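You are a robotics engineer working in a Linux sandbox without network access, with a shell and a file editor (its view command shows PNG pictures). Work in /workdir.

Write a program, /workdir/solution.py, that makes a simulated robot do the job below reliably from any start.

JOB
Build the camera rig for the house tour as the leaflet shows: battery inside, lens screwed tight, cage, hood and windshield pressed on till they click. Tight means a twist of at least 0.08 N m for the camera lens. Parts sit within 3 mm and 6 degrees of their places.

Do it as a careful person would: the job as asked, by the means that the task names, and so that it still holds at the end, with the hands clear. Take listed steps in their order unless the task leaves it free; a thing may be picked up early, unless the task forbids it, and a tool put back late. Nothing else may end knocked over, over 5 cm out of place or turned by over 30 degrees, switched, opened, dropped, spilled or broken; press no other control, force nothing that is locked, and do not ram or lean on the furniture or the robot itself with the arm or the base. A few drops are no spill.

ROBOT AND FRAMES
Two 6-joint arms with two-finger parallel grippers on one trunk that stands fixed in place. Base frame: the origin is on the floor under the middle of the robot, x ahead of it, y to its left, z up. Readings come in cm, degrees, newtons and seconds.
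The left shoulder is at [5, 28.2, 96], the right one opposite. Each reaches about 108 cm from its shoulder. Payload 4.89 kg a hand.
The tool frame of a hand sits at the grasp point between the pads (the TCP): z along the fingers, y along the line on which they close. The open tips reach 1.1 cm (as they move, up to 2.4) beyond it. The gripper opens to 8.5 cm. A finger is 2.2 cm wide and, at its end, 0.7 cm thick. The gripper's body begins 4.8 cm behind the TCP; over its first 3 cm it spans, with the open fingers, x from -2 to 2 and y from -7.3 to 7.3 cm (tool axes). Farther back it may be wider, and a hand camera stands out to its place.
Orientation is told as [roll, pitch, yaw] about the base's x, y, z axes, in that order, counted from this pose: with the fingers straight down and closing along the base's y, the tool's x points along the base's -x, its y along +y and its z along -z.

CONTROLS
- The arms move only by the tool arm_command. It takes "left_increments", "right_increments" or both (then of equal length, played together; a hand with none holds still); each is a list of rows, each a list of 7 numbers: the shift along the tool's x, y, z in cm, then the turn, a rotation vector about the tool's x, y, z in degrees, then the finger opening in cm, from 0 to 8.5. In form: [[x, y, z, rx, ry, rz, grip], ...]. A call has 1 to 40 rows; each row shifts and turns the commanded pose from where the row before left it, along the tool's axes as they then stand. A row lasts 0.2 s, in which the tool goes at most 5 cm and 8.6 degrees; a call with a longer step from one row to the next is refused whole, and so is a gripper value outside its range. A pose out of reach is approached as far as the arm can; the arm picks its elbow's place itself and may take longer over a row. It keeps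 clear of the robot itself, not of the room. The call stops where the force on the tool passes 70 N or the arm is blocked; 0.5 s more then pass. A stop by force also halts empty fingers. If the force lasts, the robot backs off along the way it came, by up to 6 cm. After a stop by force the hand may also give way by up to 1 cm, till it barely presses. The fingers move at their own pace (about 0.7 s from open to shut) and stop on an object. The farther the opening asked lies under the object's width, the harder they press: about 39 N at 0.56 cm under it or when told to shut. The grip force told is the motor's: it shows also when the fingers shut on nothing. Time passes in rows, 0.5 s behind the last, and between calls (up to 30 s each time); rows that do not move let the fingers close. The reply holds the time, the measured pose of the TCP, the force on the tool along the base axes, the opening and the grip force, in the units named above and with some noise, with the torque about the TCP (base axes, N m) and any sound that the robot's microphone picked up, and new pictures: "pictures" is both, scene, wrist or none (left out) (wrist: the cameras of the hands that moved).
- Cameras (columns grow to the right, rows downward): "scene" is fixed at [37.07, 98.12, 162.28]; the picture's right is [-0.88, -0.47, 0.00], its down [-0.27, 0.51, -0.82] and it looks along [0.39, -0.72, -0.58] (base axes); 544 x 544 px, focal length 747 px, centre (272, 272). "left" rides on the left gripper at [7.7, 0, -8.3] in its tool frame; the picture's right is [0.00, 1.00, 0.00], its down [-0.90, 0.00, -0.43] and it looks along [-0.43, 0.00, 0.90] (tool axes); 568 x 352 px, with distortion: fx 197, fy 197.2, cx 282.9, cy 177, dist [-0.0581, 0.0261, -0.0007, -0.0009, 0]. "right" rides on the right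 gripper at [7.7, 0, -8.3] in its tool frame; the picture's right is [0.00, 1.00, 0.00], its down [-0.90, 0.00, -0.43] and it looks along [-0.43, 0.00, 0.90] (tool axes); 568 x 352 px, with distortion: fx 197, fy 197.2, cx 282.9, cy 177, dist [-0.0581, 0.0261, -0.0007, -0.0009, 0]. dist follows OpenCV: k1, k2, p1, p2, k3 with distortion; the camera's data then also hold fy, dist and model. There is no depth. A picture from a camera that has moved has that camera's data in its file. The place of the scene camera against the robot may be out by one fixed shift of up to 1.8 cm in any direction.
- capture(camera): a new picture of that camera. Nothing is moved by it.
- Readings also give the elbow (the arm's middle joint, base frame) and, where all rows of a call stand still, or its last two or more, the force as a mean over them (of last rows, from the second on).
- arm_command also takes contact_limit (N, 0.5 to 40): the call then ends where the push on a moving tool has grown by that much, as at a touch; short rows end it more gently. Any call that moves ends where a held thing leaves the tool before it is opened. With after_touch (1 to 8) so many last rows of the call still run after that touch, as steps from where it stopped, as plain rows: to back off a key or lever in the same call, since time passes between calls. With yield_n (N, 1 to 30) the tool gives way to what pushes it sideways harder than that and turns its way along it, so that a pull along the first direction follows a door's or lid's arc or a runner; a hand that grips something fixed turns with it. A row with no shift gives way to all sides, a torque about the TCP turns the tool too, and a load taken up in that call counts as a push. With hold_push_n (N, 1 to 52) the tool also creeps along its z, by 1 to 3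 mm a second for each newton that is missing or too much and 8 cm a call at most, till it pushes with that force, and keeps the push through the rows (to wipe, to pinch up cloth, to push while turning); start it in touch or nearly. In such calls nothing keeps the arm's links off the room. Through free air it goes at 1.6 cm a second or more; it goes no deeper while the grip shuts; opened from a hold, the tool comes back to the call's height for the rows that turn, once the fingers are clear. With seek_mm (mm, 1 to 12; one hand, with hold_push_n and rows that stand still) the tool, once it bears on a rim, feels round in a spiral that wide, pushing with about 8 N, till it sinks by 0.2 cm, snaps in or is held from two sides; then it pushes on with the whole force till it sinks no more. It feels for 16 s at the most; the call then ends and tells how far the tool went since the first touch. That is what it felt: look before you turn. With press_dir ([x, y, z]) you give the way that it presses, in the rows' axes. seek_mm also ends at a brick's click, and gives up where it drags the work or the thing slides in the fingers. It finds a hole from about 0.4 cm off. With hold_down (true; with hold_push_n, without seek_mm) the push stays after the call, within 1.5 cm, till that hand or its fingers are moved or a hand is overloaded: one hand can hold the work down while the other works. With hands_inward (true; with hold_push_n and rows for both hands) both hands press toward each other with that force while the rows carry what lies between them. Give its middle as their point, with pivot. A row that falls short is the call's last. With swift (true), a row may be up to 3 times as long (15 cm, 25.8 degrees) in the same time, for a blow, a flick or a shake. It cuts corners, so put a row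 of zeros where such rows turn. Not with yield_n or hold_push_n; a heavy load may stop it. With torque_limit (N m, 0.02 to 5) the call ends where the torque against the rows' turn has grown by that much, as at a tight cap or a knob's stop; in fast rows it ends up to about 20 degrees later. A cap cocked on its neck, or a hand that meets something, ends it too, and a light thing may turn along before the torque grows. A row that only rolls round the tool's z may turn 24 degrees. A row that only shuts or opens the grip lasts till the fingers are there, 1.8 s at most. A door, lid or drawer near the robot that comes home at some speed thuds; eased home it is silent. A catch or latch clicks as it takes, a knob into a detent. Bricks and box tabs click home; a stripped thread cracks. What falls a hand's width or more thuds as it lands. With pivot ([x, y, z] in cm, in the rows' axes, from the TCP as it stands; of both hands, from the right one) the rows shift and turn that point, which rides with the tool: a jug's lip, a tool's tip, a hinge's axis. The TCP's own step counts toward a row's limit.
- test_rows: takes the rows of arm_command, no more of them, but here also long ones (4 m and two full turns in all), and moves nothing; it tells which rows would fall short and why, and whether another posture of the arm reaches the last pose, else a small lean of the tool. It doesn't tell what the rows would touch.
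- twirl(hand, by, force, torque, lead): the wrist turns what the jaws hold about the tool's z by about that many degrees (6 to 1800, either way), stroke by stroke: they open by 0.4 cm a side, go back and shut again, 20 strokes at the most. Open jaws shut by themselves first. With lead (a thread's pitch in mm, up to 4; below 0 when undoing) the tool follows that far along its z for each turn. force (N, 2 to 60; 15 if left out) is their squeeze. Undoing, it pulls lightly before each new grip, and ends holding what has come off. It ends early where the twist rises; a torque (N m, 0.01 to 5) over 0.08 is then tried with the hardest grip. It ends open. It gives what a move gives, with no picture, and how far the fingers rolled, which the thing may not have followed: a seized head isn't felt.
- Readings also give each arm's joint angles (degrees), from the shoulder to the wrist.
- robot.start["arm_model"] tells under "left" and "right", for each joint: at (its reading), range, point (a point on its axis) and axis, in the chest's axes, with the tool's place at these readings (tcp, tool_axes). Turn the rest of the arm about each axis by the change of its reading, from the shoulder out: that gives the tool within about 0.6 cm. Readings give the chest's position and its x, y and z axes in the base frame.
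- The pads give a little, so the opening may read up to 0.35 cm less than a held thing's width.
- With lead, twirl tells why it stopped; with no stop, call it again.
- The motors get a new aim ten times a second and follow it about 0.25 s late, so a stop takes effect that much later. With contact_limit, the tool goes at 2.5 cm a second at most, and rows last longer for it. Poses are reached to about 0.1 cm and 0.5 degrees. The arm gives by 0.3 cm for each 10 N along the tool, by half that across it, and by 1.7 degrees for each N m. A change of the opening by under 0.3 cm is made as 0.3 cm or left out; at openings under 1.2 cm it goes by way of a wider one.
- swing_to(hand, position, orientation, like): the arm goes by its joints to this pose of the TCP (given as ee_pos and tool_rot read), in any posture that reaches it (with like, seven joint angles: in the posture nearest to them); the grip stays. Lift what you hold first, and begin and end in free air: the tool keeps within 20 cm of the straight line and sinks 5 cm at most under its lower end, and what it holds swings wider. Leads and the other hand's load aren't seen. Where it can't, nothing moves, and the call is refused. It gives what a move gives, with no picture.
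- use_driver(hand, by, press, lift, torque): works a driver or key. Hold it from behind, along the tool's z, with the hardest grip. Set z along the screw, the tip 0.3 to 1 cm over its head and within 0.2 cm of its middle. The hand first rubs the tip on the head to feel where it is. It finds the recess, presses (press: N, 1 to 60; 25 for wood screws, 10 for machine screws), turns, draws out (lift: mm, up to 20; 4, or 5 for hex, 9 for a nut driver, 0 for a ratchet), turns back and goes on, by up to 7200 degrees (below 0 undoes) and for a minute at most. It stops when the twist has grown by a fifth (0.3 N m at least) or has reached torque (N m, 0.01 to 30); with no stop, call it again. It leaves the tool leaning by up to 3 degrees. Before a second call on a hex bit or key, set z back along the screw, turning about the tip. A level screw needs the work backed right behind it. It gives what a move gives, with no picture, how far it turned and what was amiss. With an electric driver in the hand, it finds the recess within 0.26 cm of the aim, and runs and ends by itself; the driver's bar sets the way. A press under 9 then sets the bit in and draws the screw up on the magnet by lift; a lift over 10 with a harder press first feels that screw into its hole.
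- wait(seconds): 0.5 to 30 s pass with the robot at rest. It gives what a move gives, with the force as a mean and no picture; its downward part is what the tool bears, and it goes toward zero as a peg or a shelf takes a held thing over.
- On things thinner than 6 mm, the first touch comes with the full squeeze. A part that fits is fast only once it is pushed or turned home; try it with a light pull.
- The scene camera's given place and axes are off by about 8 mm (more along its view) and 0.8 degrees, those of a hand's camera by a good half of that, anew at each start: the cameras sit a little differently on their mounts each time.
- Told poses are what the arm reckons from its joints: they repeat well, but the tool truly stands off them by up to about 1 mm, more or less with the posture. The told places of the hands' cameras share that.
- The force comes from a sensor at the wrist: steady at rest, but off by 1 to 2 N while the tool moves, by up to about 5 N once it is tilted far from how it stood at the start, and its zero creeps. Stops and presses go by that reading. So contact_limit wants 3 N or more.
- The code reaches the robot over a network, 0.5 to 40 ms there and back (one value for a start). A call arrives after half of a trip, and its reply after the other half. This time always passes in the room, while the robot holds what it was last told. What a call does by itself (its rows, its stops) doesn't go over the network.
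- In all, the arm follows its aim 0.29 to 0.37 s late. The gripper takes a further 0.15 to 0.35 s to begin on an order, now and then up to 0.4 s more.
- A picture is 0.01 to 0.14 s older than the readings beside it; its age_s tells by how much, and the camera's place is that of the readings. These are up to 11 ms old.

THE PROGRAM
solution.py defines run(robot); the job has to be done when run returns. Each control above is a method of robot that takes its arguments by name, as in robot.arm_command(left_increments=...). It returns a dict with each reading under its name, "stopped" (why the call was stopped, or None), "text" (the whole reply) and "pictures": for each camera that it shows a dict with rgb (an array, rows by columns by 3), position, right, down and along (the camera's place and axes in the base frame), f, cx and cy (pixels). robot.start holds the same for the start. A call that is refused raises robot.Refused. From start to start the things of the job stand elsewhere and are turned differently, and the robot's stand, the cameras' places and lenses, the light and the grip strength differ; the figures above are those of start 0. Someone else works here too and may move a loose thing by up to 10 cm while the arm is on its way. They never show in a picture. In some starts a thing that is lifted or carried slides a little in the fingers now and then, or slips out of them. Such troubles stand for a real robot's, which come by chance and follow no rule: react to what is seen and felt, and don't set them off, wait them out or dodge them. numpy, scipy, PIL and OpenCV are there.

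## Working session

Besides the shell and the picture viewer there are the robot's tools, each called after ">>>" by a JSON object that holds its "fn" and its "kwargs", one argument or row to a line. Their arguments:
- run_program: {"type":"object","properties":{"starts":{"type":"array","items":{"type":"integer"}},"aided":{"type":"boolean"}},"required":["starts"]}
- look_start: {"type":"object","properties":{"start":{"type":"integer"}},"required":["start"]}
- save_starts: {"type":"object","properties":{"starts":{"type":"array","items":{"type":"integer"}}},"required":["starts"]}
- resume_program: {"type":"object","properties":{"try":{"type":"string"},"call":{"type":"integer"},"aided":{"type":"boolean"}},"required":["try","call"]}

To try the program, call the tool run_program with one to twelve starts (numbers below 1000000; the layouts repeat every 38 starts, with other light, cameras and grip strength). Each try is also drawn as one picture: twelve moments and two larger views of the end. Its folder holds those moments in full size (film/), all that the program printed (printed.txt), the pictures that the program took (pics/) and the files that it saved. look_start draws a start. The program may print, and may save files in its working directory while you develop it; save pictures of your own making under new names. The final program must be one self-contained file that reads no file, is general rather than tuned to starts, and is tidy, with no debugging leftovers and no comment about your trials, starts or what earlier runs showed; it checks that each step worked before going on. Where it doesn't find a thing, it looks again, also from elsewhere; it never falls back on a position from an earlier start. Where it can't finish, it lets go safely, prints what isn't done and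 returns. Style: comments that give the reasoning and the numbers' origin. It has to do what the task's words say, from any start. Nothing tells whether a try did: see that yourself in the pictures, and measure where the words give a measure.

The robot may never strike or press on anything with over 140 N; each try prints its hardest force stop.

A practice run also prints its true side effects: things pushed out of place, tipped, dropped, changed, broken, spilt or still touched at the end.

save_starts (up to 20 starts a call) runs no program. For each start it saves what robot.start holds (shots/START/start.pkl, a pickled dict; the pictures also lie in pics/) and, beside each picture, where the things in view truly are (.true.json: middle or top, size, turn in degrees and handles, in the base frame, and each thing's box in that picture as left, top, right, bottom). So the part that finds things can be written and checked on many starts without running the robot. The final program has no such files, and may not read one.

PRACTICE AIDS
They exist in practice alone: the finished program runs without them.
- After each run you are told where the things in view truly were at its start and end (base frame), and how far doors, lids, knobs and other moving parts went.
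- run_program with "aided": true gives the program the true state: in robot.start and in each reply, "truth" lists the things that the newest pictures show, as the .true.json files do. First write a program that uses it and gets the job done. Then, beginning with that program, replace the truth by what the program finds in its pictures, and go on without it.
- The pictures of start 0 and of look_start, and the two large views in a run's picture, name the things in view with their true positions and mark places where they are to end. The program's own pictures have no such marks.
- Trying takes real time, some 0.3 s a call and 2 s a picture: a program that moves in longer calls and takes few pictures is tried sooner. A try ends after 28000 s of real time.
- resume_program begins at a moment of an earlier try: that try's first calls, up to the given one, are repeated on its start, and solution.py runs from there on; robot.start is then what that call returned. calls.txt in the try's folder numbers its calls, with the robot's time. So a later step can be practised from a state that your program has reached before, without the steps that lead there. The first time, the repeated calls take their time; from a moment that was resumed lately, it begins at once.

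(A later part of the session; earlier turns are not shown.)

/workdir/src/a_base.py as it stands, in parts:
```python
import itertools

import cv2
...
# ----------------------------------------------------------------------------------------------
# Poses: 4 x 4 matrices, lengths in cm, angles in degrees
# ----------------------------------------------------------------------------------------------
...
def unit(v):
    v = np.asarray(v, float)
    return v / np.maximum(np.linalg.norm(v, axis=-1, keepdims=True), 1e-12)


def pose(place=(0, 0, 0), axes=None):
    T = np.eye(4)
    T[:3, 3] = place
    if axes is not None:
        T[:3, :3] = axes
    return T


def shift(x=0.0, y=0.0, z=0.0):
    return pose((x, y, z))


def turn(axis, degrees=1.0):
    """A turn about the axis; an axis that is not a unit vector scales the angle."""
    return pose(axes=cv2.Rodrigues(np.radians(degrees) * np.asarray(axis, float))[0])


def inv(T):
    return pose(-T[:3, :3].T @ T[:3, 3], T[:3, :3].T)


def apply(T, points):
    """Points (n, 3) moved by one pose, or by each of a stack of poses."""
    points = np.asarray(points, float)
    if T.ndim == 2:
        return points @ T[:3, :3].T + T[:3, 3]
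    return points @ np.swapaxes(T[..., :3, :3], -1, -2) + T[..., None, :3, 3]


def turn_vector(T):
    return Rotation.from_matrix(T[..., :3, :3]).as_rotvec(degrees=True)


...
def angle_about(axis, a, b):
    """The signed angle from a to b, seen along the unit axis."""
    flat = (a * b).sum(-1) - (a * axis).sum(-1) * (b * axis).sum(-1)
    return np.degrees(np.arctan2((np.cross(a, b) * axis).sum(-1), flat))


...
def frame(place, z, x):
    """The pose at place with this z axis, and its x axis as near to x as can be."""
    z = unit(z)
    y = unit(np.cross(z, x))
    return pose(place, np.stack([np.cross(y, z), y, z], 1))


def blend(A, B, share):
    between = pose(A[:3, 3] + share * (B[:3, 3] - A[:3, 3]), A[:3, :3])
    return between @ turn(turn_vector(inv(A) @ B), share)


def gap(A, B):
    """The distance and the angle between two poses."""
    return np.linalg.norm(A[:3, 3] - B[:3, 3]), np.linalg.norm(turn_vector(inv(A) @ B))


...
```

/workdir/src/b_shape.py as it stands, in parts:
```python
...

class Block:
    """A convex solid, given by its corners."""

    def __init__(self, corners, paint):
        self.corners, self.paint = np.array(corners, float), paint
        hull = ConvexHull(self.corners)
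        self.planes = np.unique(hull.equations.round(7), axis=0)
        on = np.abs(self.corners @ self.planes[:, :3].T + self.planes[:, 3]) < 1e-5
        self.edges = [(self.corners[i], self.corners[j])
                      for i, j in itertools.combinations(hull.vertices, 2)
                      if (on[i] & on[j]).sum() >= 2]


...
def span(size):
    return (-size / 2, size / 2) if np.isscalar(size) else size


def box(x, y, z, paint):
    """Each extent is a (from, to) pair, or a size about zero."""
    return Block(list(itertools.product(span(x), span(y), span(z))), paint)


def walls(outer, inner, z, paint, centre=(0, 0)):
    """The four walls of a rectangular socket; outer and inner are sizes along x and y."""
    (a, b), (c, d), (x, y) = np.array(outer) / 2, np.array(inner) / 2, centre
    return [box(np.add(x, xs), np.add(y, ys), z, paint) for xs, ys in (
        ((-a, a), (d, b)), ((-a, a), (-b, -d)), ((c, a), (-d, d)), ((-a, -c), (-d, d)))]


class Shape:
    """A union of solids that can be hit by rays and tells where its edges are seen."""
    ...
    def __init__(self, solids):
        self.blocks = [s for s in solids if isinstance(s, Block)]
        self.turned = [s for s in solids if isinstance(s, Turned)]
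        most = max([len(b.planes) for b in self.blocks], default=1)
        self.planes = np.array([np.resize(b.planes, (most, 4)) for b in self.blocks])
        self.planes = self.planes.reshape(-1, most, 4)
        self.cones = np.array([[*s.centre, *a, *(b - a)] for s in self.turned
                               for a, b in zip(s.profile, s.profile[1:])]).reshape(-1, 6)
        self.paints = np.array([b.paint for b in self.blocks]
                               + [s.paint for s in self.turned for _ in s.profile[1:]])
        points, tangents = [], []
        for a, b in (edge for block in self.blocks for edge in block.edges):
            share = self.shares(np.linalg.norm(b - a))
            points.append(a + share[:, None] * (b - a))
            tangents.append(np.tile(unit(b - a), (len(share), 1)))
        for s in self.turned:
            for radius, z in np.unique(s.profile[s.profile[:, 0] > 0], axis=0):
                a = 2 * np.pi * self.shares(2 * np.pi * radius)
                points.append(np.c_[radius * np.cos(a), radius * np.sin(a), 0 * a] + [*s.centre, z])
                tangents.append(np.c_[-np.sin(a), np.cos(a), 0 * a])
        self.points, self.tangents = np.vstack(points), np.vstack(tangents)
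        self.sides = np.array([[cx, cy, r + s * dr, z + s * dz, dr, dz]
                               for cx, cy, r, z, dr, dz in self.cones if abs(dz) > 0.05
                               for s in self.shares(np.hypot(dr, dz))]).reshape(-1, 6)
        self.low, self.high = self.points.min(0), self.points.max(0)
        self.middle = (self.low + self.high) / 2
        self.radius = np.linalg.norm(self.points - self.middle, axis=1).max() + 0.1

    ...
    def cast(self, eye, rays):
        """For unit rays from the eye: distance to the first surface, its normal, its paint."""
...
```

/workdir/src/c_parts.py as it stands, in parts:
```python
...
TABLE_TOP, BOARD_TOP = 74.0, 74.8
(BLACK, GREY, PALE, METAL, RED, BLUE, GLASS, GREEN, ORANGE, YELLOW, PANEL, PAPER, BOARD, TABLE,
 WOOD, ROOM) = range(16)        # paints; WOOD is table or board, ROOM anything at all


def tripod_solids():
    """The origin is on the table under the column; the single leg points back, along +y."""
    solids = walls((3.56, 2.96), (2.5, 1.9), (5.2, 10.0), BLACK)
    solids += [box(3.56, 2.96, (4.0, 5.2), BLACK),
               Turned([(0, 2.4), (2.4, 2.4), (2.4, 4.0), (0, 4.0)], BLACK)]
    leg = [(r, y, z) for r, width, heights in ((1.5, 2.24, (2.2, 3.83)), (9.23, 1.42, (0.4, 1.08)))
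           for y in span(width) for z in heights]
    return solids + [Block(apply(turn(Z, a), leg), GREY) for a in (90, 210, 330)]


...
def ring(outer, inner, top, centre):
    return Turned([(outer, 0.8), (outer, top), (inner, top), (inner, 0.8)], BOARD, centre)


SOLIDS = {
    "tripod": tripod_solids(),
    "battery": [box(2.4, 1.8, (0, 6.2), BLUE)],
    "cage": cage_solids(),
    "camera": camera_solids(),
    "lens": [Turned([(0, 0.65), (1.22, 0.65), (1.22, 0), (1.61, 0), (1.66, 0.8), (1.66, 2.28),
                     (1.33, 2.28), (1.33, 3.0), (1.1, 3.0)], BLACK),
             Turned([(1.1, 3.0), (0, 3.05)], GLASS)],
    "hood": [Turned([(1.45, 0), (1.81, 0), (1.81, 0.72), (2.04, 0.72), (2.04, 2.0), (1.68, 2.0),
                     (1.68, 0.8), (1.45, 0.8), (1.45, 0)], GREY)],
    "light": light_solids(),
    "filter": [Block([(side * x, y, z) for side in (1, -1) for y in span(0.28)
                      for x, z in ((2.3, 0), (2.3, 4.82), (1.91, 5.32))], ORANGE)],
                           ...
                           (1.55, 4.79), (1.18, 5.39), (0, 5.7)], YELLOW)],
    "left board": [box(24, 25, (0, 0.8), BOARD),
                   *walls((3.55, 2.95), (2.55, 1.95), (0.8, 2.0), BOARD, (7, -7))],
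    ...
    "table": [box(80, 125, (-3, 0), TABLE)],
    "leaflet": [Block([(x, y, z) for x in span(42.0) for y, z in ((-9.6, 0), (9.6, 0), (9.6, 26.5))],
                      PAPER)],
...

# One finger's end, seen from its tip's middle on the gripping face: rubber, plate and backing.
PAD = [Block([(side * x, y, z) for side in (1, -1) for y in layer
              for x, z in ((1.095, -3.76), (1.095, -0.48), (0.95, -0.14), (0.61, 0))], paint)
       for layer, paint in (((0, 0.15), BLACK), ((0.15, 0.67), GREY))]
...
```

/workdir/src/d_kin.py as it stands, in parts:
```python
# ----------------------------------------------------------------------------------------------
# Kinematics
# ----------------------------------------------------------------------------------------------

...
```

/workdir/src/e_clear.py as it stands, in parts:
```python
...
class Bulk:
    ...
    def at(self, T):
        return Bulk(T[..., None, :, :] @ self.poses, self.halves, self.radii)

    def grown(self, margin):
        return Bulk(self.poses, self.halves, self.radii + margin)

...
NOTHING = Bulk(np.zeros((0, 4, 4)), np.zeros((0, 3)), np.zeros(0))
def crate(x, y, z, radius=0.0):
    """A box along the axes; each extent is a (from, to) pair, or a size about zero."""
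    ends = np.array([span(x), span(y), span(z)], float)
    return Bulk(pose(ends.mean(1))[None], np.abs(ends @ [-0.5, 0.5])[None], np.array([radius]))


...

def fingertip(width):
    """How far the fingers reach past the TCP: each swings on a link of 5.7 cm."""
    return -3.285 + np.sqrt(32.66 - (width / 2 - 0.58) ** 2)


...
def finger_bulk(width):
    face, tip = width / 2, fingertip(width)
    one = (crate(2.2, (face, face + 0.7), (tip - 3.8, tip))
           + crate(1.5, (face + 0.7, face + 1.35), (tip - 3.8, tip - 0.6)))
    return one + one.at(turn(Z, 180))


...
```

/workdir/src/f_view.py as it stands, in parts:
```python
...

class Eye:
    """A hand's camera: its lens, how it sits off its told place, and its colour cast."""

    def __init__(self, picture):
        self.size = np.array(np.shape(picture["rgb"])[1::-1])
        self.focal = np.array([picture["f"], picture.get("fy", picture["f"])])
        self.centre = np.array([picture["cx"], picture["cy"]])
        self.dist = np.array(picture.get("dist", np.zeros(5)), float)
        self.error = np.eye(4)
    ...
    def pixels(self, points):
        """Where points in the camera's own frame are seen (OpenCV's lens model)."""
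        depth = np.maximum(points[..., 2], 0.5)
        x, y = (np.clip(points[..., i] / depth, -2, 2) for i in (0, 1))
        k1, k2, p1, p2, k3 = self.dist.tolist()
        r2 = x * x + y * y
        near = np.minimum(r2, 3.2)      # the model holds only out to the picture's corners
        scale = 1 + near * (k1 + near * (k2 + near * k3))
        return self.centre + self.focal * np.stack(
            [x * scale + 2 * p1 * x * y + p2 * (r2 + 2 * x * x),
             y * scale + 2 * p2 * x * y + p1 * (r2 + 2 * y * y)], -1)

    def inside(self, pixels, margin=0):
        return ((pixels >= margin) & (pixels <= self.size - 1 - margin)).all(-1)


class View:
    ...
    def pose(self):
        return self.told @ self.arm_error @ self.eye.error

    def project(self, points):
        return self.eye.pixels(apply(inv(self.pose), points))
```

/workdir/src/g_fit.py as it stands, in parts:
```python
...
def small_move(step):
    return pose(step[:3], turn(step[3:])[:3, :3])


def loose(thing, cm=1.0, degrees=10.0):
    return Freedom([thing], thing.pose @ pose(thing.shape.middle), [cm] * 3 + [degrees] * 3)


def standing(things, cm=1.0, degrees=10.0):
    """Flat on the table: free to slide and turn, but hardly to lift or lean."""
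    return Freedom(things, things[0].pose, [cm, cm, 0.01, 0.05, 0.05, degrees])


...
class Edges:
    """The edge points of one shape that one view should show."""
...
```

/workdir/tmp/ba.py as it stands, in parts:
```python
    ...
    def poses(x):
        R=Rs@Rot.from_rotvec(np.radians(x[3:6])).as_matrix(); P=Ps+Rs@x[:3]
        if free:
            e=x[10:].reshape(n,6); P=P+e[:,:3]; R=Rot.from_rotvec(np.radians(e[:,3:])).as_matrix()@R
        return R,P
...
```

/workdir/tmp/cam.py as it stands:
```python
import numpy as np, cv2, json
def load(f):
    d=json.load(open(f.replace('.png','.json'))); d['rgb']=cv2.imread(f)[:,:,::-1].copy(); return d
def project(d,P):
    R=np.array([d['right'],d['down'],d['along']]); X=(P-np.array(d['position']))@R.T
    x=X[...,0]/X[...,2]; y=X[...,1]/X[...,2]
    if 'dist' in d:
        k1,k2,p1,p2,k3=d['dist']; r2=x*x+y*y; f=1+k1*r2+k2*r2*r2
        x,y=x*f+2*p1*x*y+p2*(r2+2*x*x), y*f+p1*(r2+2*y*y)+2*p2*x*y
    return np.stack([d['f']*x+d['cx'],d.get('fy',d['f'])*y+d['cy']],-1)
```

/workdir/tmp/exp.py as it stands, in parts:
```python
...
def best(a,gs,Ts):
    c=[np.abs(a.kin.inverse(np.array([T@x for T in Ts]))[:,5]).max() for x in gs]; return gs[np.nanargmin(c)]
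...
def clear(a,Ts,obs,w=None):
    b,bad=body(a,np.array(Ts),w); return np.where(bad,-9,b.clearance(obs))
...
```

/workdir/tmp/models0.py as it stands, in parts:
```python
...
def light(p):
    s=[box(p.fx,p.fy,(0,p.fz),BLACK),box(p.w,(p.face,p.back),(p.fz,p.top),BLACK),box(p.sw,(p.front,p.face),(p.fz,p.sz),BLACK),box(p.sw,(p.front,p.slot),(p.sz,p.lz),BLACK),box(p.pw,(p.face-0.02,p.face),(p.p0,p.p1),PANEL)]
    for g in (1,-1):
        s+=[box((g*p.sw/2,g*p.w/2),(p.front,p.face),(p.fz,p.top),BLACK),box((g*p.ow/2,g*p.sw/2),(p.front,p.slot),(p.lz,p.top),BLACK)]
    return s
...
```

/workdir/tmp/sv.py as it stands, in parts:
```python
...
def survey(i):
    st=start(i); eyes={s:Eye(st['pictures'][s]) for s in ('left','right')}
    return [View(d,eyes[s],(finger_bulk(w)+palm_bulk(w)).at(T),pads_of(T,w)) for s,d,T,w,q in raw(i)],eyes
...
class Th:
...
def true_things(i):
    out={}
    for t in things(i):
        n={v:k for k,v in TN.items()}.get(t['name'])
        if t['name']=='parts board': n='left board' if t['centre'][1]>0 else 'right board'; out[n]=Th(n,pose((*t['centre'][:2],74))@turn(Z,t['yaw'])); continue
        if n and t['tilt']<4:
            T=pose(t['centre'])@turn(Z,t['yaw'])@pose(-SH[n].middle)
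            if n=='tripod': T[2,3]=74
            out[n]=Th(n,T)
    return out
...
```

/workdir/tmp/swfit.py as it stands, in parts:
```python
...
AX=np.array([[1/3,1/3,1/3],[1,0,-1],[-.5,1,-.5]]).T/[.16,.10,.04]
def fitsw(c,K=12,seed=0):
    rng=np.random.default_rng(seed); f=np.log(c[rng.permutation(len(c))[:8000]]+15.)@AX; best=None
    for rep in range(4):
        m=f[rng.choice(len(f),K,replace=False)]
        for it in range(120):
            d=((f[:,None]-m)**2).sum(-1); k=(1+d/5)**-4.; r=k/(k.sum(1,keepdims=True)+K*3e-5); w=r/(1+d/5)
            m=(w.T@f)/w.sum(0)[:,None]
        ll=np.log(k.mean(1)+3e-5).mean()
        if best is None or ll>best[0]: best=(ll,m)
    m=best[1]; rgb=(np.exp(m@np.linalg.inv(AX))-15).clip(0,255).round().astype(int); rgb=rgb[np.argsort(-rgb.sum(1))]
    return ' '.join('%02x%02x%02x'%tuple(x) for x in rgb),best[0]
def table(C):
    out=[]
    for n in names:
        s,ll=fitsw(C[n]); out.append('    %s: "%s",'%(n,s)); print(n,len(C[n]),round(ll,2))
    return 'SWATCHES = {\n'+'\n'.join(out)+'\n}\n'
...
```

```bash
cd /workdir/tmp && python - <<'E'
s=open('swfit.py').read()
a=s.index('def fitsw'); b=s.index('def table')
s=s[:a]+'''def fitsw(c,K=7,seed=0):
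    rng=np.random.default_rng(seed); f=np.log(c[rng.permutation(len(c))[:8000]]+15.)@AX; best=None
    for rep in range(5):
        m=f[rng.choice(len(f),K,replace=False)]; p=np.ones(K)/K
        for it in range(100):
            d=((f[:,None]-m)**2).sum(-1); k=p*(1+d/5)**-4.; r=k/(k.sum(1,keepdims=True)+3e-5); w=r/(1+d/5)
            m=(w.T@f)/w.sum(0)[:,None]; p=r.mean(0)+.01; p/=p.sum()
        ll=np.log(k.sum(1)+3e-5).mean()
        if best is None or ll>best[0]: best=(ll,m,p)
    _,m,p=best; rgb=(np.exp(m@np.linalg.inv(AX))-15).clip(0,255).round().astype(int); S=[]
    for j in np.argsort(-p):
        for s in S:
            if np.linalg.norm(m[j]-m[s[0]])<.5: s[1]+=p[j]; break
        else: S.append([j,p[j]])
    S.sort(key=lambda s:-rgb[s[0]].sum())
    return ' '.join('%02x%02x%02x:%d'%(*rgb[j],round(100*w)) for j,w in S),best[0]
'''+s[b:]
open('swfit.py','w').write(s)
E
python swfit.py >/dev/null; cat sw.txt
cd /workdir && python - <<'E'
s=open('src/c_parts.py').read()
s=s.replace('''(BLACK, GREY, PALE, METAL, RED, BLUE, GLASS, GREEN, ORANGE, YELLOW, PANEL, PAPER, BOARD, TABLE,
 WOOD, ROOM) = range(16)        # paints; WOOD is table or board, ROOM anything at all''','''(BLACK, GREY, PALE, METAL, RED, BLUE, GLASS, GREEN, ORANGE, YELLOW, PANEL, PAPER, BOARD, TABLE,
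 ROOM) = range(15)              # paints; ROOM stands for all that lies round the table''')
a=s.index('    "leaflet": ['); b=s.index('}\n\n# One finger')
s=s[:a]+'''    "leaflet": [box(42, (0, 18), (0, 0.2), PAPER),
                Block([(x, y + d, z) for x in span(42.0) for y, z in ((0, 0), (13.4, 26.5))
                       for d in (0, 0.2)], PAPER)],
'''+s[b:]
open('src/c_parts.py','w').write(s)
E
```

```text
SWATCHES = {
    BLACK: "a37e57:4 5e5856:9 49423f:13 332d2a:8 34261b:29 30231b:31 0f0c0b:7",
    GREY: "bc8f60:2 827c7b:56 584f4b:11 544438:11 4d392a:15 2e2823:5",
    PALE: "b3aca9:68 837366:14 6e5d4f:18",
    METAL: "c0b3ab:11 85766d:17 927456:10 5d4d40:39 5f4937:15 591a15:4 321b18:5",
    RED: "ef8c82:7 d6554a:8 b22d23:25 753b28:7 6c2115:10 771810:37 440604:8",
    BLUE: "8993af:8 546e9c:11 7b6b5e:7 41659d:9 554f52:20 3e455c:22 3c3e4c:23",
    GLASS: "bdb6b1:7 736e71:10 504e57:15 484854:15 383c4e:52",
    GREEN: "c7c7c6:10 646b68:15 3b4a46:14 2b413e:15 233f3c:33 173837:12 1f2723:3",
    ORANGE: "bf9569:5 b57837:20 a67441:13 ae6a23:15 94561e:37 885121:9",
    YELLOW: "c3a35a:9 bfa13f:13 b6962b:26 906615:15 7c5a28:9 815a18:14 7b561d:14",
    PANEL: "ac9672:31 836d4e:47 71593b:14 54442f:8",
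    PAPER: "beb2a7:81 b38e61:3 73655c:8 6a3d39:2 514338:6",
    BOARD: "c3ab87:94 654f36:6",
    TABLE: "d3af8d:9 cea171:16 c69560:72 533720:3",
    ROOM: "baada4:5 776c65:41 5b524b:17 5c4939:6 2f2b28:11 201a16:20",
}
```

```bash
cd /workdir && python - <<'E'
s=open('src/a_base.py').read()
s=s.replace("import itertools\n","import functools\nimport itertools\n")
s=s.replace('''def turn(axis, degrees=1.0):
    """A turn about the axis; an axis that is not a unit vector scales the angle."""
    return pose(axes=cv2.Rodrigues(np.radians(degrees) * np.asarray(axis, float))[0])


def inv(T):
    return pose(-T[:3, :3].T @ T[:3, 3], T[:3, :3].T)
''','''def turn(axis, degrees=1.0):
    """A turn about the axis; an axis that is not a unit vector scales the angle."""
    vector = np.asarray(axis, float) * np.asarray(degrees, float)[..., None]
    axes = Rotation.from_rotvec(vector.reshape(-1, 3), degrees=True).as_matrix()
    return pose(axes=axes.reshape(*vector.shape, 3))


def inv(T):
    axes = np.swapaxes(T[..., :3, :3], -1, -2)
    return pose(-(axes @ T[..., :3, 3:])[..., 0], axes)
''')
s=s.replace('''def pose(place=(0, 0, 0), axes=None):
    T = np.eye(4)
    T[:3, 3] = place
    if axes is not None:
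        T[:3, :3] = axes
    return T
''','''def pose(place=(0, 0, 0), axes=np.eye(3)):
    """One pose, or a stack of them where places or axes are stacked."""
    T = np.zeros(np.broadcast_shapes(np.shape(place)[:-1], np.shape(axes)[:-2]) + (4, 4))
    T[..., :3, :3], T[..., :3, 3], T[..., 3, 3] = axes, place, 1
    return T
''')
s=s.replace('''    return pose(place, np.stack([np.cross(y, z), y, z], 1))''','''    return pose(place, np.stack(np.broadcast_arrays(np.cross(y, z), y, z), -1))''')
s=s.replace('''def blend(A, B, share):
    between = pose(A[:3, 3] + share * (B[:3, 3] - A[:3, 3]), A[:3, :3])
    return between @ turn(turn_vector(inv(A) @ B), share)


def gap(A, B):
    """The distance and the angle between two poses."""
    return np.linalg.norm(A[:3, 3] - B[:3, 3]), np.linalg.norm(turn_vector(inv(A) @ B))
''','''def blend(A, B, shares):
    between = pose(A[:3, 3] + np.multiply.outer(shares, B[:3, 3] - A[:3, 3]), A[:3, :3])
    return between @ turn(turn_vector(inv(A) @ B), shares)


def gap(A, B):
    """The distance and the angle between two poses."""
    D = inv(A) @ B
    cosine = (D[..., 0, 0] + D[..., 1, 1] + D[..., 2, 2] - 1) / 2
    return np.linalg.norm(D[..., :3, 3], axis=-1), np.degrees(np.arccos(np.clip(cosine, -1, 1)))
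''')
s=s.replace("# Poses: 4 x 4 matrices, lengths in cm, angles in degrees","# Poses: 4 x 4 matrices or stacks of them, lengths in cm, angles in degrees")
open('src/a_base.py','w').write(s)

s=open('src/b_shape.py').read()
s+='''
    @functools.cached_property
    def faces(self):
        """As seen from each of the DIRECTIONS: evenly spread points on the visible surface, their
        paints, and the area of the silhouette. The first few points are evenly spread too."""
        spots = 2 * ((np.arange(4000)[:, None] * [0.7548777, 0.5698403]) % 1) - 1   # R2 sequence
        points, paints, areas = [], [], []
        for F in frame(self.middle, DIRECTIONS, X):
            reach = np.abs(apply(inv(F), self.points)[:, :2]).max(0)
            eye = apply(F, 10 * self.radius * Z)
            rays = unit(apply(F, np.c_[spots * reach * 1.1, np.zeros(len(spots))]) - eye)
            depth, _, paint = self.cast(eye, rays[:1500])
            hits = np.resize(np.flatnonzero(paint >= 0), 400)
            points.append(eye + depth[hits, None] * rays[hits])
            paints.append(paint[hits])
            areas.append(np.mean(paint >= 0) * 4.84 * reach.prod())
        return np.array(points, np.float32), np.array(paints), np.array(areas)
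'''
s=s.replace("np.arange(4000)[:, None]","np.arange(1500)[:, None]").replace("rays[:1500]","rays")
s=s.replace('''class Block:''','''def spread_on_sphere(count):
    """Unit vectors on a Fibonacci spiral."""
    z, a = 1 - (2 * np.arange(count) + 1) / count, 2.399963 * np.arange(count)
    return np.c_[np.sqrt(1 - z * z) * np.cos(a), np.sqrt(1 - z * z) * np.sin(a), z]


DIRECTIONS = spread_on_sphere(150)      # about 17 degrees apart


class Block:''',1)
open('src/b_shape.py','w').write(s)

s=open('src/f_view.py').read()
sw=open('tmp/sw.txt').read()
s=s.replace('''class Eye:''','''# Each paint's colours from full light to deep shade, with their share in per cent. They are read
# from the hands' pictures after scaling these so that the table's median colour is WOOD.
WOOD = (200, 153, 100)
'''+sw+'''# Colours are compared by brightness, warmth and greenness, each in units of its usual scatter.
TONES = np.array([[1 / 3, 1, -0.5], [1 / 3, 0, 1], [1 / 3, -1, -0.5]]) / [0.16, 0.1, 0.04]


def paint_odds(colours):
    """The log likelihood of each colour (n, 3) under each paint: (n, paints)."""
    tones = (np.log(colours + 15.0) @ TONES).astype(np.float32)
    odds = np.zeros((len(SWATCHES), len(tones)), np.float32)
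    for paint, swatches in SWATCHES.items():
        for swatch in swatches.split():
            tone = np.log(np.add(list(bytes.fromhex(swatch[:6])), 15.0)) @ TONES
            apart = tones - tone.astype(np.float32)
            # Student's t with five degrees of freedom: its long tails forgive odd light.
            odds[paint] += int(swatch[7:]) / (1 + np.einsum("ij,ij->i", apart, apart) / 5) ** 4
    return np.log(odds.T + 0.02 * odds.mean(0)[:, None] + 0.01)


class Eye:''',1)
s+='''
    @functools.cached_property
    def colours(self):
        """The picture at half its size, one row for each of the eye's rays."""
        small = cv2.resize(self.rgb, self.eye.grid_shape[::-1], interpolation=cv2.INTER_AREA)
        return small.reshape(-1, 3).astype(np.float32)

    @functools.cached_property
    def odds(self):
        return paint_odds(self.colours * self.eye.gain)

    def draw(self, thing):
        """Depth and paint along each of the eye's rays, of one thing or (None) of the robot."""
        T = self.pose if thing is None else inv(thing.pose) @ self.pose
        if thing not in self.drawn or not np.allclose(self.drawn[thing][0], T, atol=0.004):
            rays = self.eye.rays @ T[:3, :3].T
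            if thing is None:
                depth, paint = self.robot_bulk.grown(0.1).cast(T[:3, 3], rays), ROOM
            else:
                depth, _, paint = thing.shape.cast(T[:3, 3], rays)
            hit = np.flatnonzero(np.isfinite(depth))
            self.drawn[thing] = T, hit, depth[hit], np.broadcast_to(paint, depth.shape)[hit]
        return self.drawn[thing][1:]


class Backdrop:
    """What a view should show of the things that are known, to weigh guesses against."""

    def __init__(self, view, things):
        self.view, self.back = view, inv(view.pose)
        self.depth = np.full(len(view.eye.rays), 500.0, np.float32)
        self.paint = np.full(len(view.eye.rays), ROOM)
        for thing in [None, *things]:
            hit, depth, paint = view.draw(thing)
            nearer = depth < self.depth[hit]
            self.depth[hit[nearer]], self.paint[hit[nearer]] = depth[nearer], paint[nearer]
        # A single pixel counts for 3 at most, since neighbouring ones err together.
        known = view.odds[np.arange(len(self.paint)), self.paint]
        self.gains = np.clip(view.odds - known[:, None], -3, 3)

    def cells(self, points):
        """For points in the camera's frame: the number of the ray, and whether they are seen."""
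        eye = self.view.eye
        pixels = eye.pixels(points)
        seen = eye.inside(pixels) & (points[..., 2] > 3)
        column, row = np.moveaxis(((pixels + 0.5) / 2).astype(np.int32), -1, 0)
        cell = (row * eye.grid_shape[1] + column) * seen
        distance = np.sqrt(np.einsum("...i,...i->...", points, points))
        return cell, seen & (distance < self.depth[cell] + 0.5)
'''
s=s.replace('''        return self.centre + self.focal * np.stack(
            [x * scale + 2 * p1 * x * y + p2 * (r2 + 2 * x * x),
             y * scale + 2 * p2 * x * y + p1 * (r2 + 2 * y * y)], -1)''','''        (cx, cy), (fx, fy) = self.centre.tolist(), self.focal.tolist()
        return np.stack([cx + fx * (x * scale + 2 * p1 * x * y + p2 * (r2 + 2 * x * x)),
                         cy + fy * (y * scale + 2 * p2 * x * y + p1 * (r2 + 2 * y * y))], -1)''')
s=s.replace('''        return ((pixels >= margin) & (pixels <= self.size - 1 - margin)).all(-1)''','''        (u, v), (right, bottom) = np.moveaxis(pixels, -1, 0), (self.size - 1 - margin).tolist()
        return (u >= margin) & (u <= right) & (v >= margin) & (v <= bottom)''')
open('src/f_view.py','w').write(s)

s=open('src/g_fit.py').read()
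s=s.replace('''    return pose(step[:3], turn(step[3:])[:3, :3])''','''    return pose(step[..., :3]) @ turn(step[..., 3:])''')
open('src/g_fit.py','w').write(s)
E
cat > src/h_search.py <<'E'


# ----------------------------------------------------------------------------------------------
# Searching: guesses at a thing's pose are weighed by how much better they explain the colours
# ----------------------------------------------------------------------------------------------

def weigh(shape, guesses, backdrops, count=64):
    """For each guessed pose: the gain in log likelihood times the area that it covers (cm2, as a
    mean over the views), the mean gain of a visible point, and how many views' worth is seen."""
    points, paints, areas = shape.faces
    total, gain, seen = np.zeros((3, len(guesses)))
    for backdrop in backdrops:
        T = (backdrop.back @ guesses).astype(np.float32)
        middle = apply(T, shape.middle[None])[:, 0]
        some = np.flatnonzero(middle[:, 2] + shape.radius > 0.45 * np.linalg.norm(middle, axis=1))
        axes = T[some, :3, :3]
        side = ((middle[some, None] @ axes)[:, 0] @ -DIRECTIONS.T).argmax(1)
        cell, visible = backdrop.cells(
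            points[side, :count] @ np.swapaxes(axes, 1, 2) + T[some, None, :3, 3])
        mean = (backdrop.gains[cell, paints[side, :count]] * visible).mean(1)
        total[some] += mean * areas[side]
        gain[some] += mean
        seen[some] += visible.mean(1)
    return total / (seen + 0.25 * len(backdrops) ** 0.5), gain / (seen + 0.02), seen


def lowest(shape, poses):
    return (poses[..., 2, :3] @ shape.hull.T).min(-1) + poses[..., 2, 3]


def climb(shape, guesses, backdrops, sigma, rounds=10, count=64):
    """Improves each guess by random steps along and about the base's axes: every round moves to
    the mean of its best tenth, and the next one draws its steps 0.78 times as long."""
    random = np.random.default_rng(0)
    each = np.arange(len(guesses))[:, None]
    for shrunk in 0.78 ** np.arange(rounds):
        pivots = pose(apply(guesses, shape.middle[None]))
        steps = random.normal(size=(len(guesses), 120, 6)) * sigma * shrunk
        tried = pivots @ small_move(steps) @ inv(pivots) @ guesses[:, None]
        scores = weigh(shape, tried.reshape(-1, 4, 4), backdrops, count)[0].reshape(steps.shape[:2])
        if sigma[2]:        # nothing reaches into the table
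            scores -= shape.radius ** 2 * np.maximum(TABLE_TOP - 0.1 - lowest(shape, tried), 0)
        step = steps[each, np.argsort(-scores)[:, :12]].mean(1, keepdims=True)
        guesses = (pivots @ small_move(step) @ inv(pivots))[:, 0] @ guesses
    return guesses


def likely_places(thing, backdrops, count=60):
    """Spots over the table where the views show one of the thing's paints unexplained."""
    shape = thing.shape
    grid = np.stack(np.meshgrid(np.arange(55, 135.0), np.arange(-75, 80.0), indexing="ij"), -1)
    paints = np.unique(shape.faces[1])
    best = np.full(grid.shape[:2], -np.inf)
    for height in (0, 1.2, 2.5, 4) if thing.rests else (0,):
        points = np.dstack([grid, np.full(best.shape, TABLE_TOP + 0.6 + height)])
        total, seen = np.zeros((2, *best.shape))
        for backdrop in backdrops:
            cell, visible = backdrop.cells(apply(backdrop.back, points))
            total += backdrop.gains[cell][..., paints].max(-1) * visible
            seen += visible
        best = np.maximum(best, ndimage.gaussian_filter(total / (seen + 1), shape.radius / 5))
    places = []
    for _ in range(count):
        places.append(grid.reshape(-1, 2)[best.argmax()])
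        best[np.linalg.norm(grid - places[-1], axis=-1) < 1 + shape.radius / 10] = -np.inf
    return np.array(places)


def distinct(thing, guesses, scores, count):
    """The best guesses that do not stand for the same pose."""
    kept, scores = [], scores.copy()
    middles = apply(guesses, thing.shape.middle[None])[:, 0]
    while len(kept) < count and scores.max() > -np.inf:
        kept.append(scores.argmax())
        near = np.flatnonzero(np.linalg.norm(middles - middles[kept[-1]], axis=1)
                              < 1 + thing.shape.radius / 4)
        turned = gap(guesses[kept[-1]] @ thing.symmetries, guesses[near, None])[1].min(1)
        scores[near[turned < 35]] = -np.inf
    return guesses[kept]
E
```

```text
(no output)
```

```bash
cd /workdir && python - <<'E'
import os
parts=open('src/c_parts.py').read(); kin=open('src/d_kin.py').read(); clear=open('src/e_clear.py').read(); shape=open('src/b_shape.py').read()
for f in ('c_parts','d_kin','e_clear'): os.remove(f'src/{f}.py')
# paints to b_shape
a=parts.index('(BLACK, GREY'); b=parts.index('\n\n\ndef tripod_solids')
paints=parts[a:b]; parts=parts[:a].rstrip('\n')+parts[b:]
shape=shape.replace('def spread_on_sphere',paints+'\n\n\ndef spread_on_sphere',1)
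shape=shape.replace("        self.low, self.high = self.points.min(0), self.points.max(0)\n","        self.hull = self.points[ConvexHull(self.points).vertices]\n        self.low, self.high = self.points.min(0), self.points.max(0)\n")
open('src/b_shape.py','w').write(shape)
a=clear.index('def fingertip'); bulk,robot=clear[:a].rstrip('\n')+'\n',clear[a:]
bulk+='''

def drum(radius, z):
    """An eight-sided prism round a cylinder along z."""
    side = crate(2 * radius, 0.83 * radius, z)
    return sum((side.at(turn(Z, a)) for a in (45, 90, 135)), side)
'''
open('src/c_bulk.py','w').write(bulk)
a=parts.index("# One finger's end"); pad=parts[a:]; parts=parts[:a].rstrip('\n')+'\n'
robot=robot.replace('''    one = (crate(2.2, (face, face + 0.7), (tip - 3.8, tip))
''','''    one = (crate(2.2, (face, face + 0.7), (tip - 3.8, tip - 0.25))
           + crate(1.7, (face, face + 0.7), (tip - 0.3, tip))
''')
kin=kin.replace('# Kinematics\n',"# The robot's build\n")
open('src/d_robot.py','w').write('\n'+kin+'\n\n'+robot+'\n\n'+pad)
a=parts.index('SOLIDS = {')
parts=parts[:a]+'''SOLIDS = {
    "table": [box(80, 125, (-3, 0), TABLE)],
    "left board": [box(25, 24, (0, 0.8), BOARD),
                   *walls((2.95, 3.55), (1.95, 2.55), (0.8, 2.0), BOARD, (-7, -7))],
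    "right board": [box(25, 24, (0, 0.8), BOARD), ring(1.65, 0.85, 2.4, (6, -1)),
                    ring(0.65, 0, 2.0, (6, -8)),
                    *walls((2.5, 2.5), (1.5, 1.5), (0.8, 2.2), BOARD, (6, 7)),
                    *walls((1.4, 5.7), (0.4, 4.7), (0.8, 2.0), BOARD, (-7, -7.5))],
    "leaflet": [box((0, 18), 42, (0, 0.2), PAPER),
                Block([(x + d, y, z) for y in span(42.0) for x, z in ((0, 0), (13.4, 26.5))
                       for d in (0, 0.2)], PAPER)],
'''+parts[parts.index('    "tripod": tripod_solids()'):parts.index('    "left board"')]+'''}
BULKS = {
    "table": crate(80, 125, (-74, 0)),
    "left board": crate(25, 24, (0, 0.8)) + crate(2.95, 3.55, (0, 2.0)).at(shift(-7, -7)),
    "right board": sum((crate(x, y, (0, top)).at(shift(*centre)) for x, y, top, centre in (
        (25, 24, 0.8, (0, 0)), (3.3, 3.3, 2.4, (6, -1)), (1.3, 1.3, 2.0, (6, -8)),
        (2.5, 2.5, 2.2, (6, 7)), (1.4, 5.7, 2.0, (-7, -7.5)))), NOTHING),
    "leaflet": crate((0, 8), 42, (0, 29.7)).at(turn(Y, 26.8)) + crate((6, 18), 42, (0, 8)),
    "tripod": sum((crate((-1, 7.8), 2.24, (-1.5, 0)).at(turn(Z, a) @ shift(1.5, 0, 3.85) @ turn(Y, 19.5))
                   for a in (90, 210, 330)), crate(3.56, 2.96, (4, 10)) + crate(4.8, 4.8, (0, 4))),
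    "battery": crate(2.4, 1.8, (0, 6.2)),
    "cage": (crate(4.58, 3.98, (0, 2.85)) + crate(16.4, 3.98, (2.85, 3.4))
             + crate(6.48, 3.98, (3.4, 4.57)) + crate((5.71, 8.09), 2.38, (3.4, 4.97))
             + crate((-8.0, -5.4), 2.6, (3.4, 5.18))),
    "camera": crate(5.6, 5.6, (0, 3.2)) + crate(2.4, (-0.63, 1.77), (3.2, 3.72)),
    "lens": drum(1.66, (0, 3.0)),
    "hood": drum(2.04, (0, 2.0)),
    "light": crate(1.38, 1.38, (0, 2.16)) + crate(5.38, (-1.7, 1.16), (2.16, 6.44)),
    "filter": crate(4.6, 0.28, (0, 5.32)),
    "microphone": crate(1.6, 1.6, (0, 8.15)) + crate(2.2, 2.2, (3.82, 4.25)),
    "windshield": drum(1.69, (0, 5.7)),
}


class Thing:
    """Something on the table. spins: how many turns about its z leave it the same. ups: which of
    its own directions may point up when it lies about; with none it only ever stands flat."""

    def __init__(self, name, spins=1, ups=(), yaws=range(0, 360, 15)):
        self.name, self.shape, self.bulk, self.ups = name, Shape(SOLIDS[name]), BULKS[name], ups
        self.symmetries = turn(Z, np.arange(0, 360, 360 / spins))
        self.stances = np.zeros((0, 4, 4))
        for up in ups or [Z]:
            for T in turn(Z, yaws) @ inv(frame((0, 0, 0), up, Y if up[0] else X)):
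                if not (gap(T @ self.symmetries, self.stances[:, None])[1] < 1).any():
                    self.stances = np.r_[self.stances, [T]]
        self.pose = None

    @property
    def middle(self):
        return apply(self.pose, self.shape.middle)
'''
open('src/e_parts.py','w').write(parts)
s=open('src/h_search.py').read().replace('thing.rests','thing.ups')
s+='''

def settle_on(thing, guesses, views, scene, backdrops):
    """Fits the edges from each guess and keeps the pose that colours and edges back best."""
    results = []
    for guess in guesses:
        thing.pose = guess
        freedom = loose(thing) if thing.ups else standing([thing])
        support = fit(views, [freedom], scene, (3, 2, 1.5, 1, 0.8), 0.05 if thing.ups else 0.3)[thing]
        score, gain, _ = weigh(thing.shape, thing.pose[None], backdrops, 400)
        results.append((score[0] * (1 + support), gain[0], support, thing.pose))
    DEBUG.append(results)
    _, gain, support, thing.pose = max(results, key=lambda result: result[0])
    return gain, support


DEBUG = []


def search(thing, views, scene):
    """Looks for the thing all over the table, in every way that it may lie."""
    shape, others = thing.shape, [t for t in scene if t is not thing]
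    backdrops = [Backdrop(view, others) for view in views]
    stances = pose(-apply(thing.stances, shape.middle[None])[:, 0] * [1, 1, 0]) @ thing.stances
    stances[:, 2, 3] += TABLE_TOP + (0.4 - lowest(shape, stances) if thing.ups else 0)
    places = likely_places(thing, backdrops)
    guesses = (pose(np.c_[places, np.zeros(len(places))])[:, None] @ stances).reshape(-1, 4, 4)
    count = 32 if shape.radius < 12 else 200
    guesses = distinct(thing, guesses, weigh(shape, guesses, backdrops, count)[0], 12)
    reach = 0.5 + shape.radius / 12
    sigma = [reach, reach, 0.5, 12, 12, 12] if thing.ups else [reach, reach, 0, 0, 0, 8]
    guesses = climb(shape, guesses, backdrops, np.array(sigma), 10, 2 * count)
    scores = weigh(shape, guesses, backdrops, 400)[0]
    best = scores >= scores.max() - 0.2 * abs(scores.max())
    near = [view for view in views if view.eye.inside(view.project(
        apply(guesses[best], shape.middle[None])), -20 * shape.radius).any()]
    return settle_on(thing, distinct(thing, guesses[best], scores[best], 4), near, scene, backdrops)
'''
open('src/h_search.py','w').write(s)
s=open('tmp/sv.py').read()
s=s.replace("out[n]=Th(n,pose((*t['centre'][:2],74))@turn(Z,t['yaw'])); continue","out[n]=Th(n,pose((*t['centre'][:2],74))@turn(Z,t['yaw']+90)); continue")
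open('tmp/sv.py','w').write(s)
E
cd tmp && cat > t12.py <<'E'
from sv import *
SIX=[Z,-Z,Y,-Y,X,-X]
def make():
    return {t.name:t for t in [Thing('table',yaws=[0]),Thing('left board',yaws=range(-45,46,15)),Thing('right board',yaws=range(-45,46,15)),Thing('leaflet',yaws=range(-45,46,15)),Thing('tripod'),Thing('cage',1,SIX[:4]),Thing('camera',1,SIX),Thing('battery',2,[Z,Y,X]),Thing('windshield',24,[Z,-Z,Y]),Thing('light',1,SIX),Thing('filter',2,[Z,Y,X]),Thing('microphone',24,[Z,-Z,Y]),Thing('lens',24,[Z,-Z,Y]),Thing('hood',24,[Z,-Z,Y])]}
def balance(V,eyes):
    for e in eyes.values():
        C=[]
        for v in V:
            if v.eye is not e: continue
            T=v.pose; rays=e.rays@T[:3,:3].T; P=T[:3,3]+rays*((74-T[2,3])/np.minimum(rays[:,2:],-1e-6))
            ok=(P[:,0]>66)&(P[:,0]<100)&(np.abs(P[:,1])<55); ok[v.draw(None)[0]]=False
            c=v.colours[ok]; w=np.log(c[:,0]+15)-np.log(c[:,2]+15); C.append(c[w>np.median(w)-.1])
        e.gain=(WOOD/np.median(np.vstack(C),0)).astype(np.float32)
def drawall(v,S):
    im=cv2.resize(v.rgb,None,fx=1.5,fy=1.5,interpolation=cv2.INTER_CUBIC)
    for t in S:
        e=Edges(v,t.shape,t.pose,v.robot_bulk,[x for x in S if x is not t])
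        for p in (v.project(apply(t.pose,e.points))+.5)*1.5-.5: cv2.circle(im,(int(p[0]*16),int(p[1]*16)),8,(0,255,0),-1,cv2.LINE_AA,4)
    return im
if __name__=='__main__':
  TH=make(); t=time.time(); [x.shape.faces for x in TH.values()]; print('faces',time.time()-t)
  for i in map(int,sys.argv[1:]):
    V,eyes=survey(i); balance(V,eyes); S=[]; print(i,[e.gain for e in eyes.values()])
    for n,x in TH.items():
        t=time.time(); g,s=search(x,V,S); S.append(x)
        print(n,'%.1fs gain %.2f sup %.2f'%(time.time()-t,g,s),x.middle,x.pose[2,:3],'%.0f'%angle_about(Z,X,x.pose[:3,0]),['%.1f/%.2f'%(r[0],r[2]) for r in DEBUG[-1]])
        if n=='tripod':
            t=time.time(); r=fit(V,[standing([y]) for y in S],S,(5,4,3,2,1.5,1,1,.8,.8),calibrate=True); print(' cal %.1fs'%(time.time()-t),*[np.r_[e.error[:3,3],turn_vector(e.error)] for e in eyes.values()],np.array(list(r.values())))
    grid([drawall(V[k],S) for k in (2,4,6,9,11,13)],2)
E
python t12.py 1
```

```text
faces 3.2975800037384033
1 [array([1.12, 1.09, 1.06], dtype=float32), array([0.94, 0.92, 0.91], dtype=float32)]
table 4.5s gain 1.72 sup 0.74 [105.5   -1.91  72.5 ] [-0.  0.  1.] -0 ['16201.4/0.74']
left board 4.5s gain 1.65 sup 0.80 [87.51 28.69 75.  ] [-0.  0.  1.] -1 ['1051.4/0.61', '1230.6/0.80', '903.8/0.41']
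right board 4.7s gain 1.70 sup 0.65 [ 82.85 -30.81  75.2 ] [-0.  0.  1.] 11 ['1113.7/0.65', '851.8/0.32']
leaflet 4.3s gain 2.59 sup 0.71 [115.24  -2.59  87.25] [-0.  0.  1.] 3 ['4040.8/0.71']
tripod 1.7s gain 1.99 sup 0.75 [84.41 -0.66 79.2 ] [-0.  0.  1.] -24 ['182.5/0.58', '203.2/0.75', '180.3/0.61']
 cal 2.1s [0.11 0.04 0.09 0.45 0.16 0.32] [-0.08  0.27  0.26 -0.12  0.29 -0.06] [0.86 0.85 0.89 0.56 0.84]
cage 2.1s gain 2.24 sup 0.90 [84.84 21.36 77.44] [-0.01  0.    1.  ] 85 ['230.4/0.90', '200.1/0.73']
camera 1.7s gain 2.48 sup 0.88 [72.65 39.01 76.34] [ 0.13 -0.02  0.99] 12 ['152.3/0.88', '116.1/0.60', '122.4/0.66', '104.0/0.52']
battery 1.3s gain 2.41 sup 0.94 [75.72 18.8  77.93] [-0.01 -0.01  1.  ] -3 ['60.0/0.94', '46.6/0.60', '42.8/0.49']
windshield 1.4s gain 2.33 sup 0.87 [ 90.95 -19.73  77.26] [0.02 0.02 1.  ] -9 ['65.3/0.87', '61.9/0.75']
light 1.4s gain 1.80 sup 0.90 [101.34 -29.27  77.23] [0.   0.01 1.  ] -160 ['86.4/0.90']
filter 1.3s gain 2.54 sup 0.77 [ 77.18 -39.72  77.38] [-0.   -0.07  1.  ] 103 ['38.8/0.77', '32.0/0.66', '27.5/0.67']
microphone 1.3s gain 1.71 sup 0.33 [73.99 79.99 78.37] [-0.11  0.26 -0.96] -9 ['19.5/0.33', '18.9/0.49', '18.9/0.45', '18.0/0.41']
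lens 1.5s gain 2.36 sup 0.82 [ 80.27 -26.26  76.33] [-0.02 -0.02  1.  ] 3 ['44.1/0.82', '36.0/0.78']
hood 1.4s gain 2.30 sup 0.79 [ 89.9  -40.86  75.69] [-0.18 -0.05  0.98] -14 ['43.5/0.79', '42.4/0.76', '32.1/0.60']
```

```bash
cd /workdir && python - <<'E'
s=open('src/h_search.py').read()
s=s.replace("def likely_places(thing, backdrops, count=60):","def likely_places(thing, backdrops, table, count=60):")
s=s.replace("    places = []\n","    if table is not None:\n        best[(np.abs(grid - table.middle[:2]) > table.shape.high[:2]).any(-1)] = -np.inf\n    places = []\n")
s=s.replace("likely_places(thing, backdrops)","likely_places(thing, backdrops, others[0] if others else None)")
open('src/h_search.py','w').write(s)
E
cd tmp && python t12.py 1 | tail -4
```

```text
filter 1.4s gain 2.54 sup 0.78 [ 77.18 -39.72  77.37] [-0.   -0.06  1.  ] 103 ['38.9/0.78', '29.6/0.66', '28.0/0.71']
microphone 1.1s gain 1.93 sup 0.89 [102.08 -36.44  75.1 ] [ 0.09  1.   -0.02] 100 ['37.8/0.89']
lens 1.4s gain 2.36 sup 0.81 [ 80.27 -26.26  76.33] [-0.01 -0.01  1.  ] 2 ['44.0/0.81', '36.1/0.77']
hood 1.5s gain 2.26 sup 0.80 [ 89.98 -40.91  75.88] [-0.13 -0.02 -0.99] -1 ['43.5/0.78', '43.9/0.80', '32.7/0.61', '33.2/0.59']
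```

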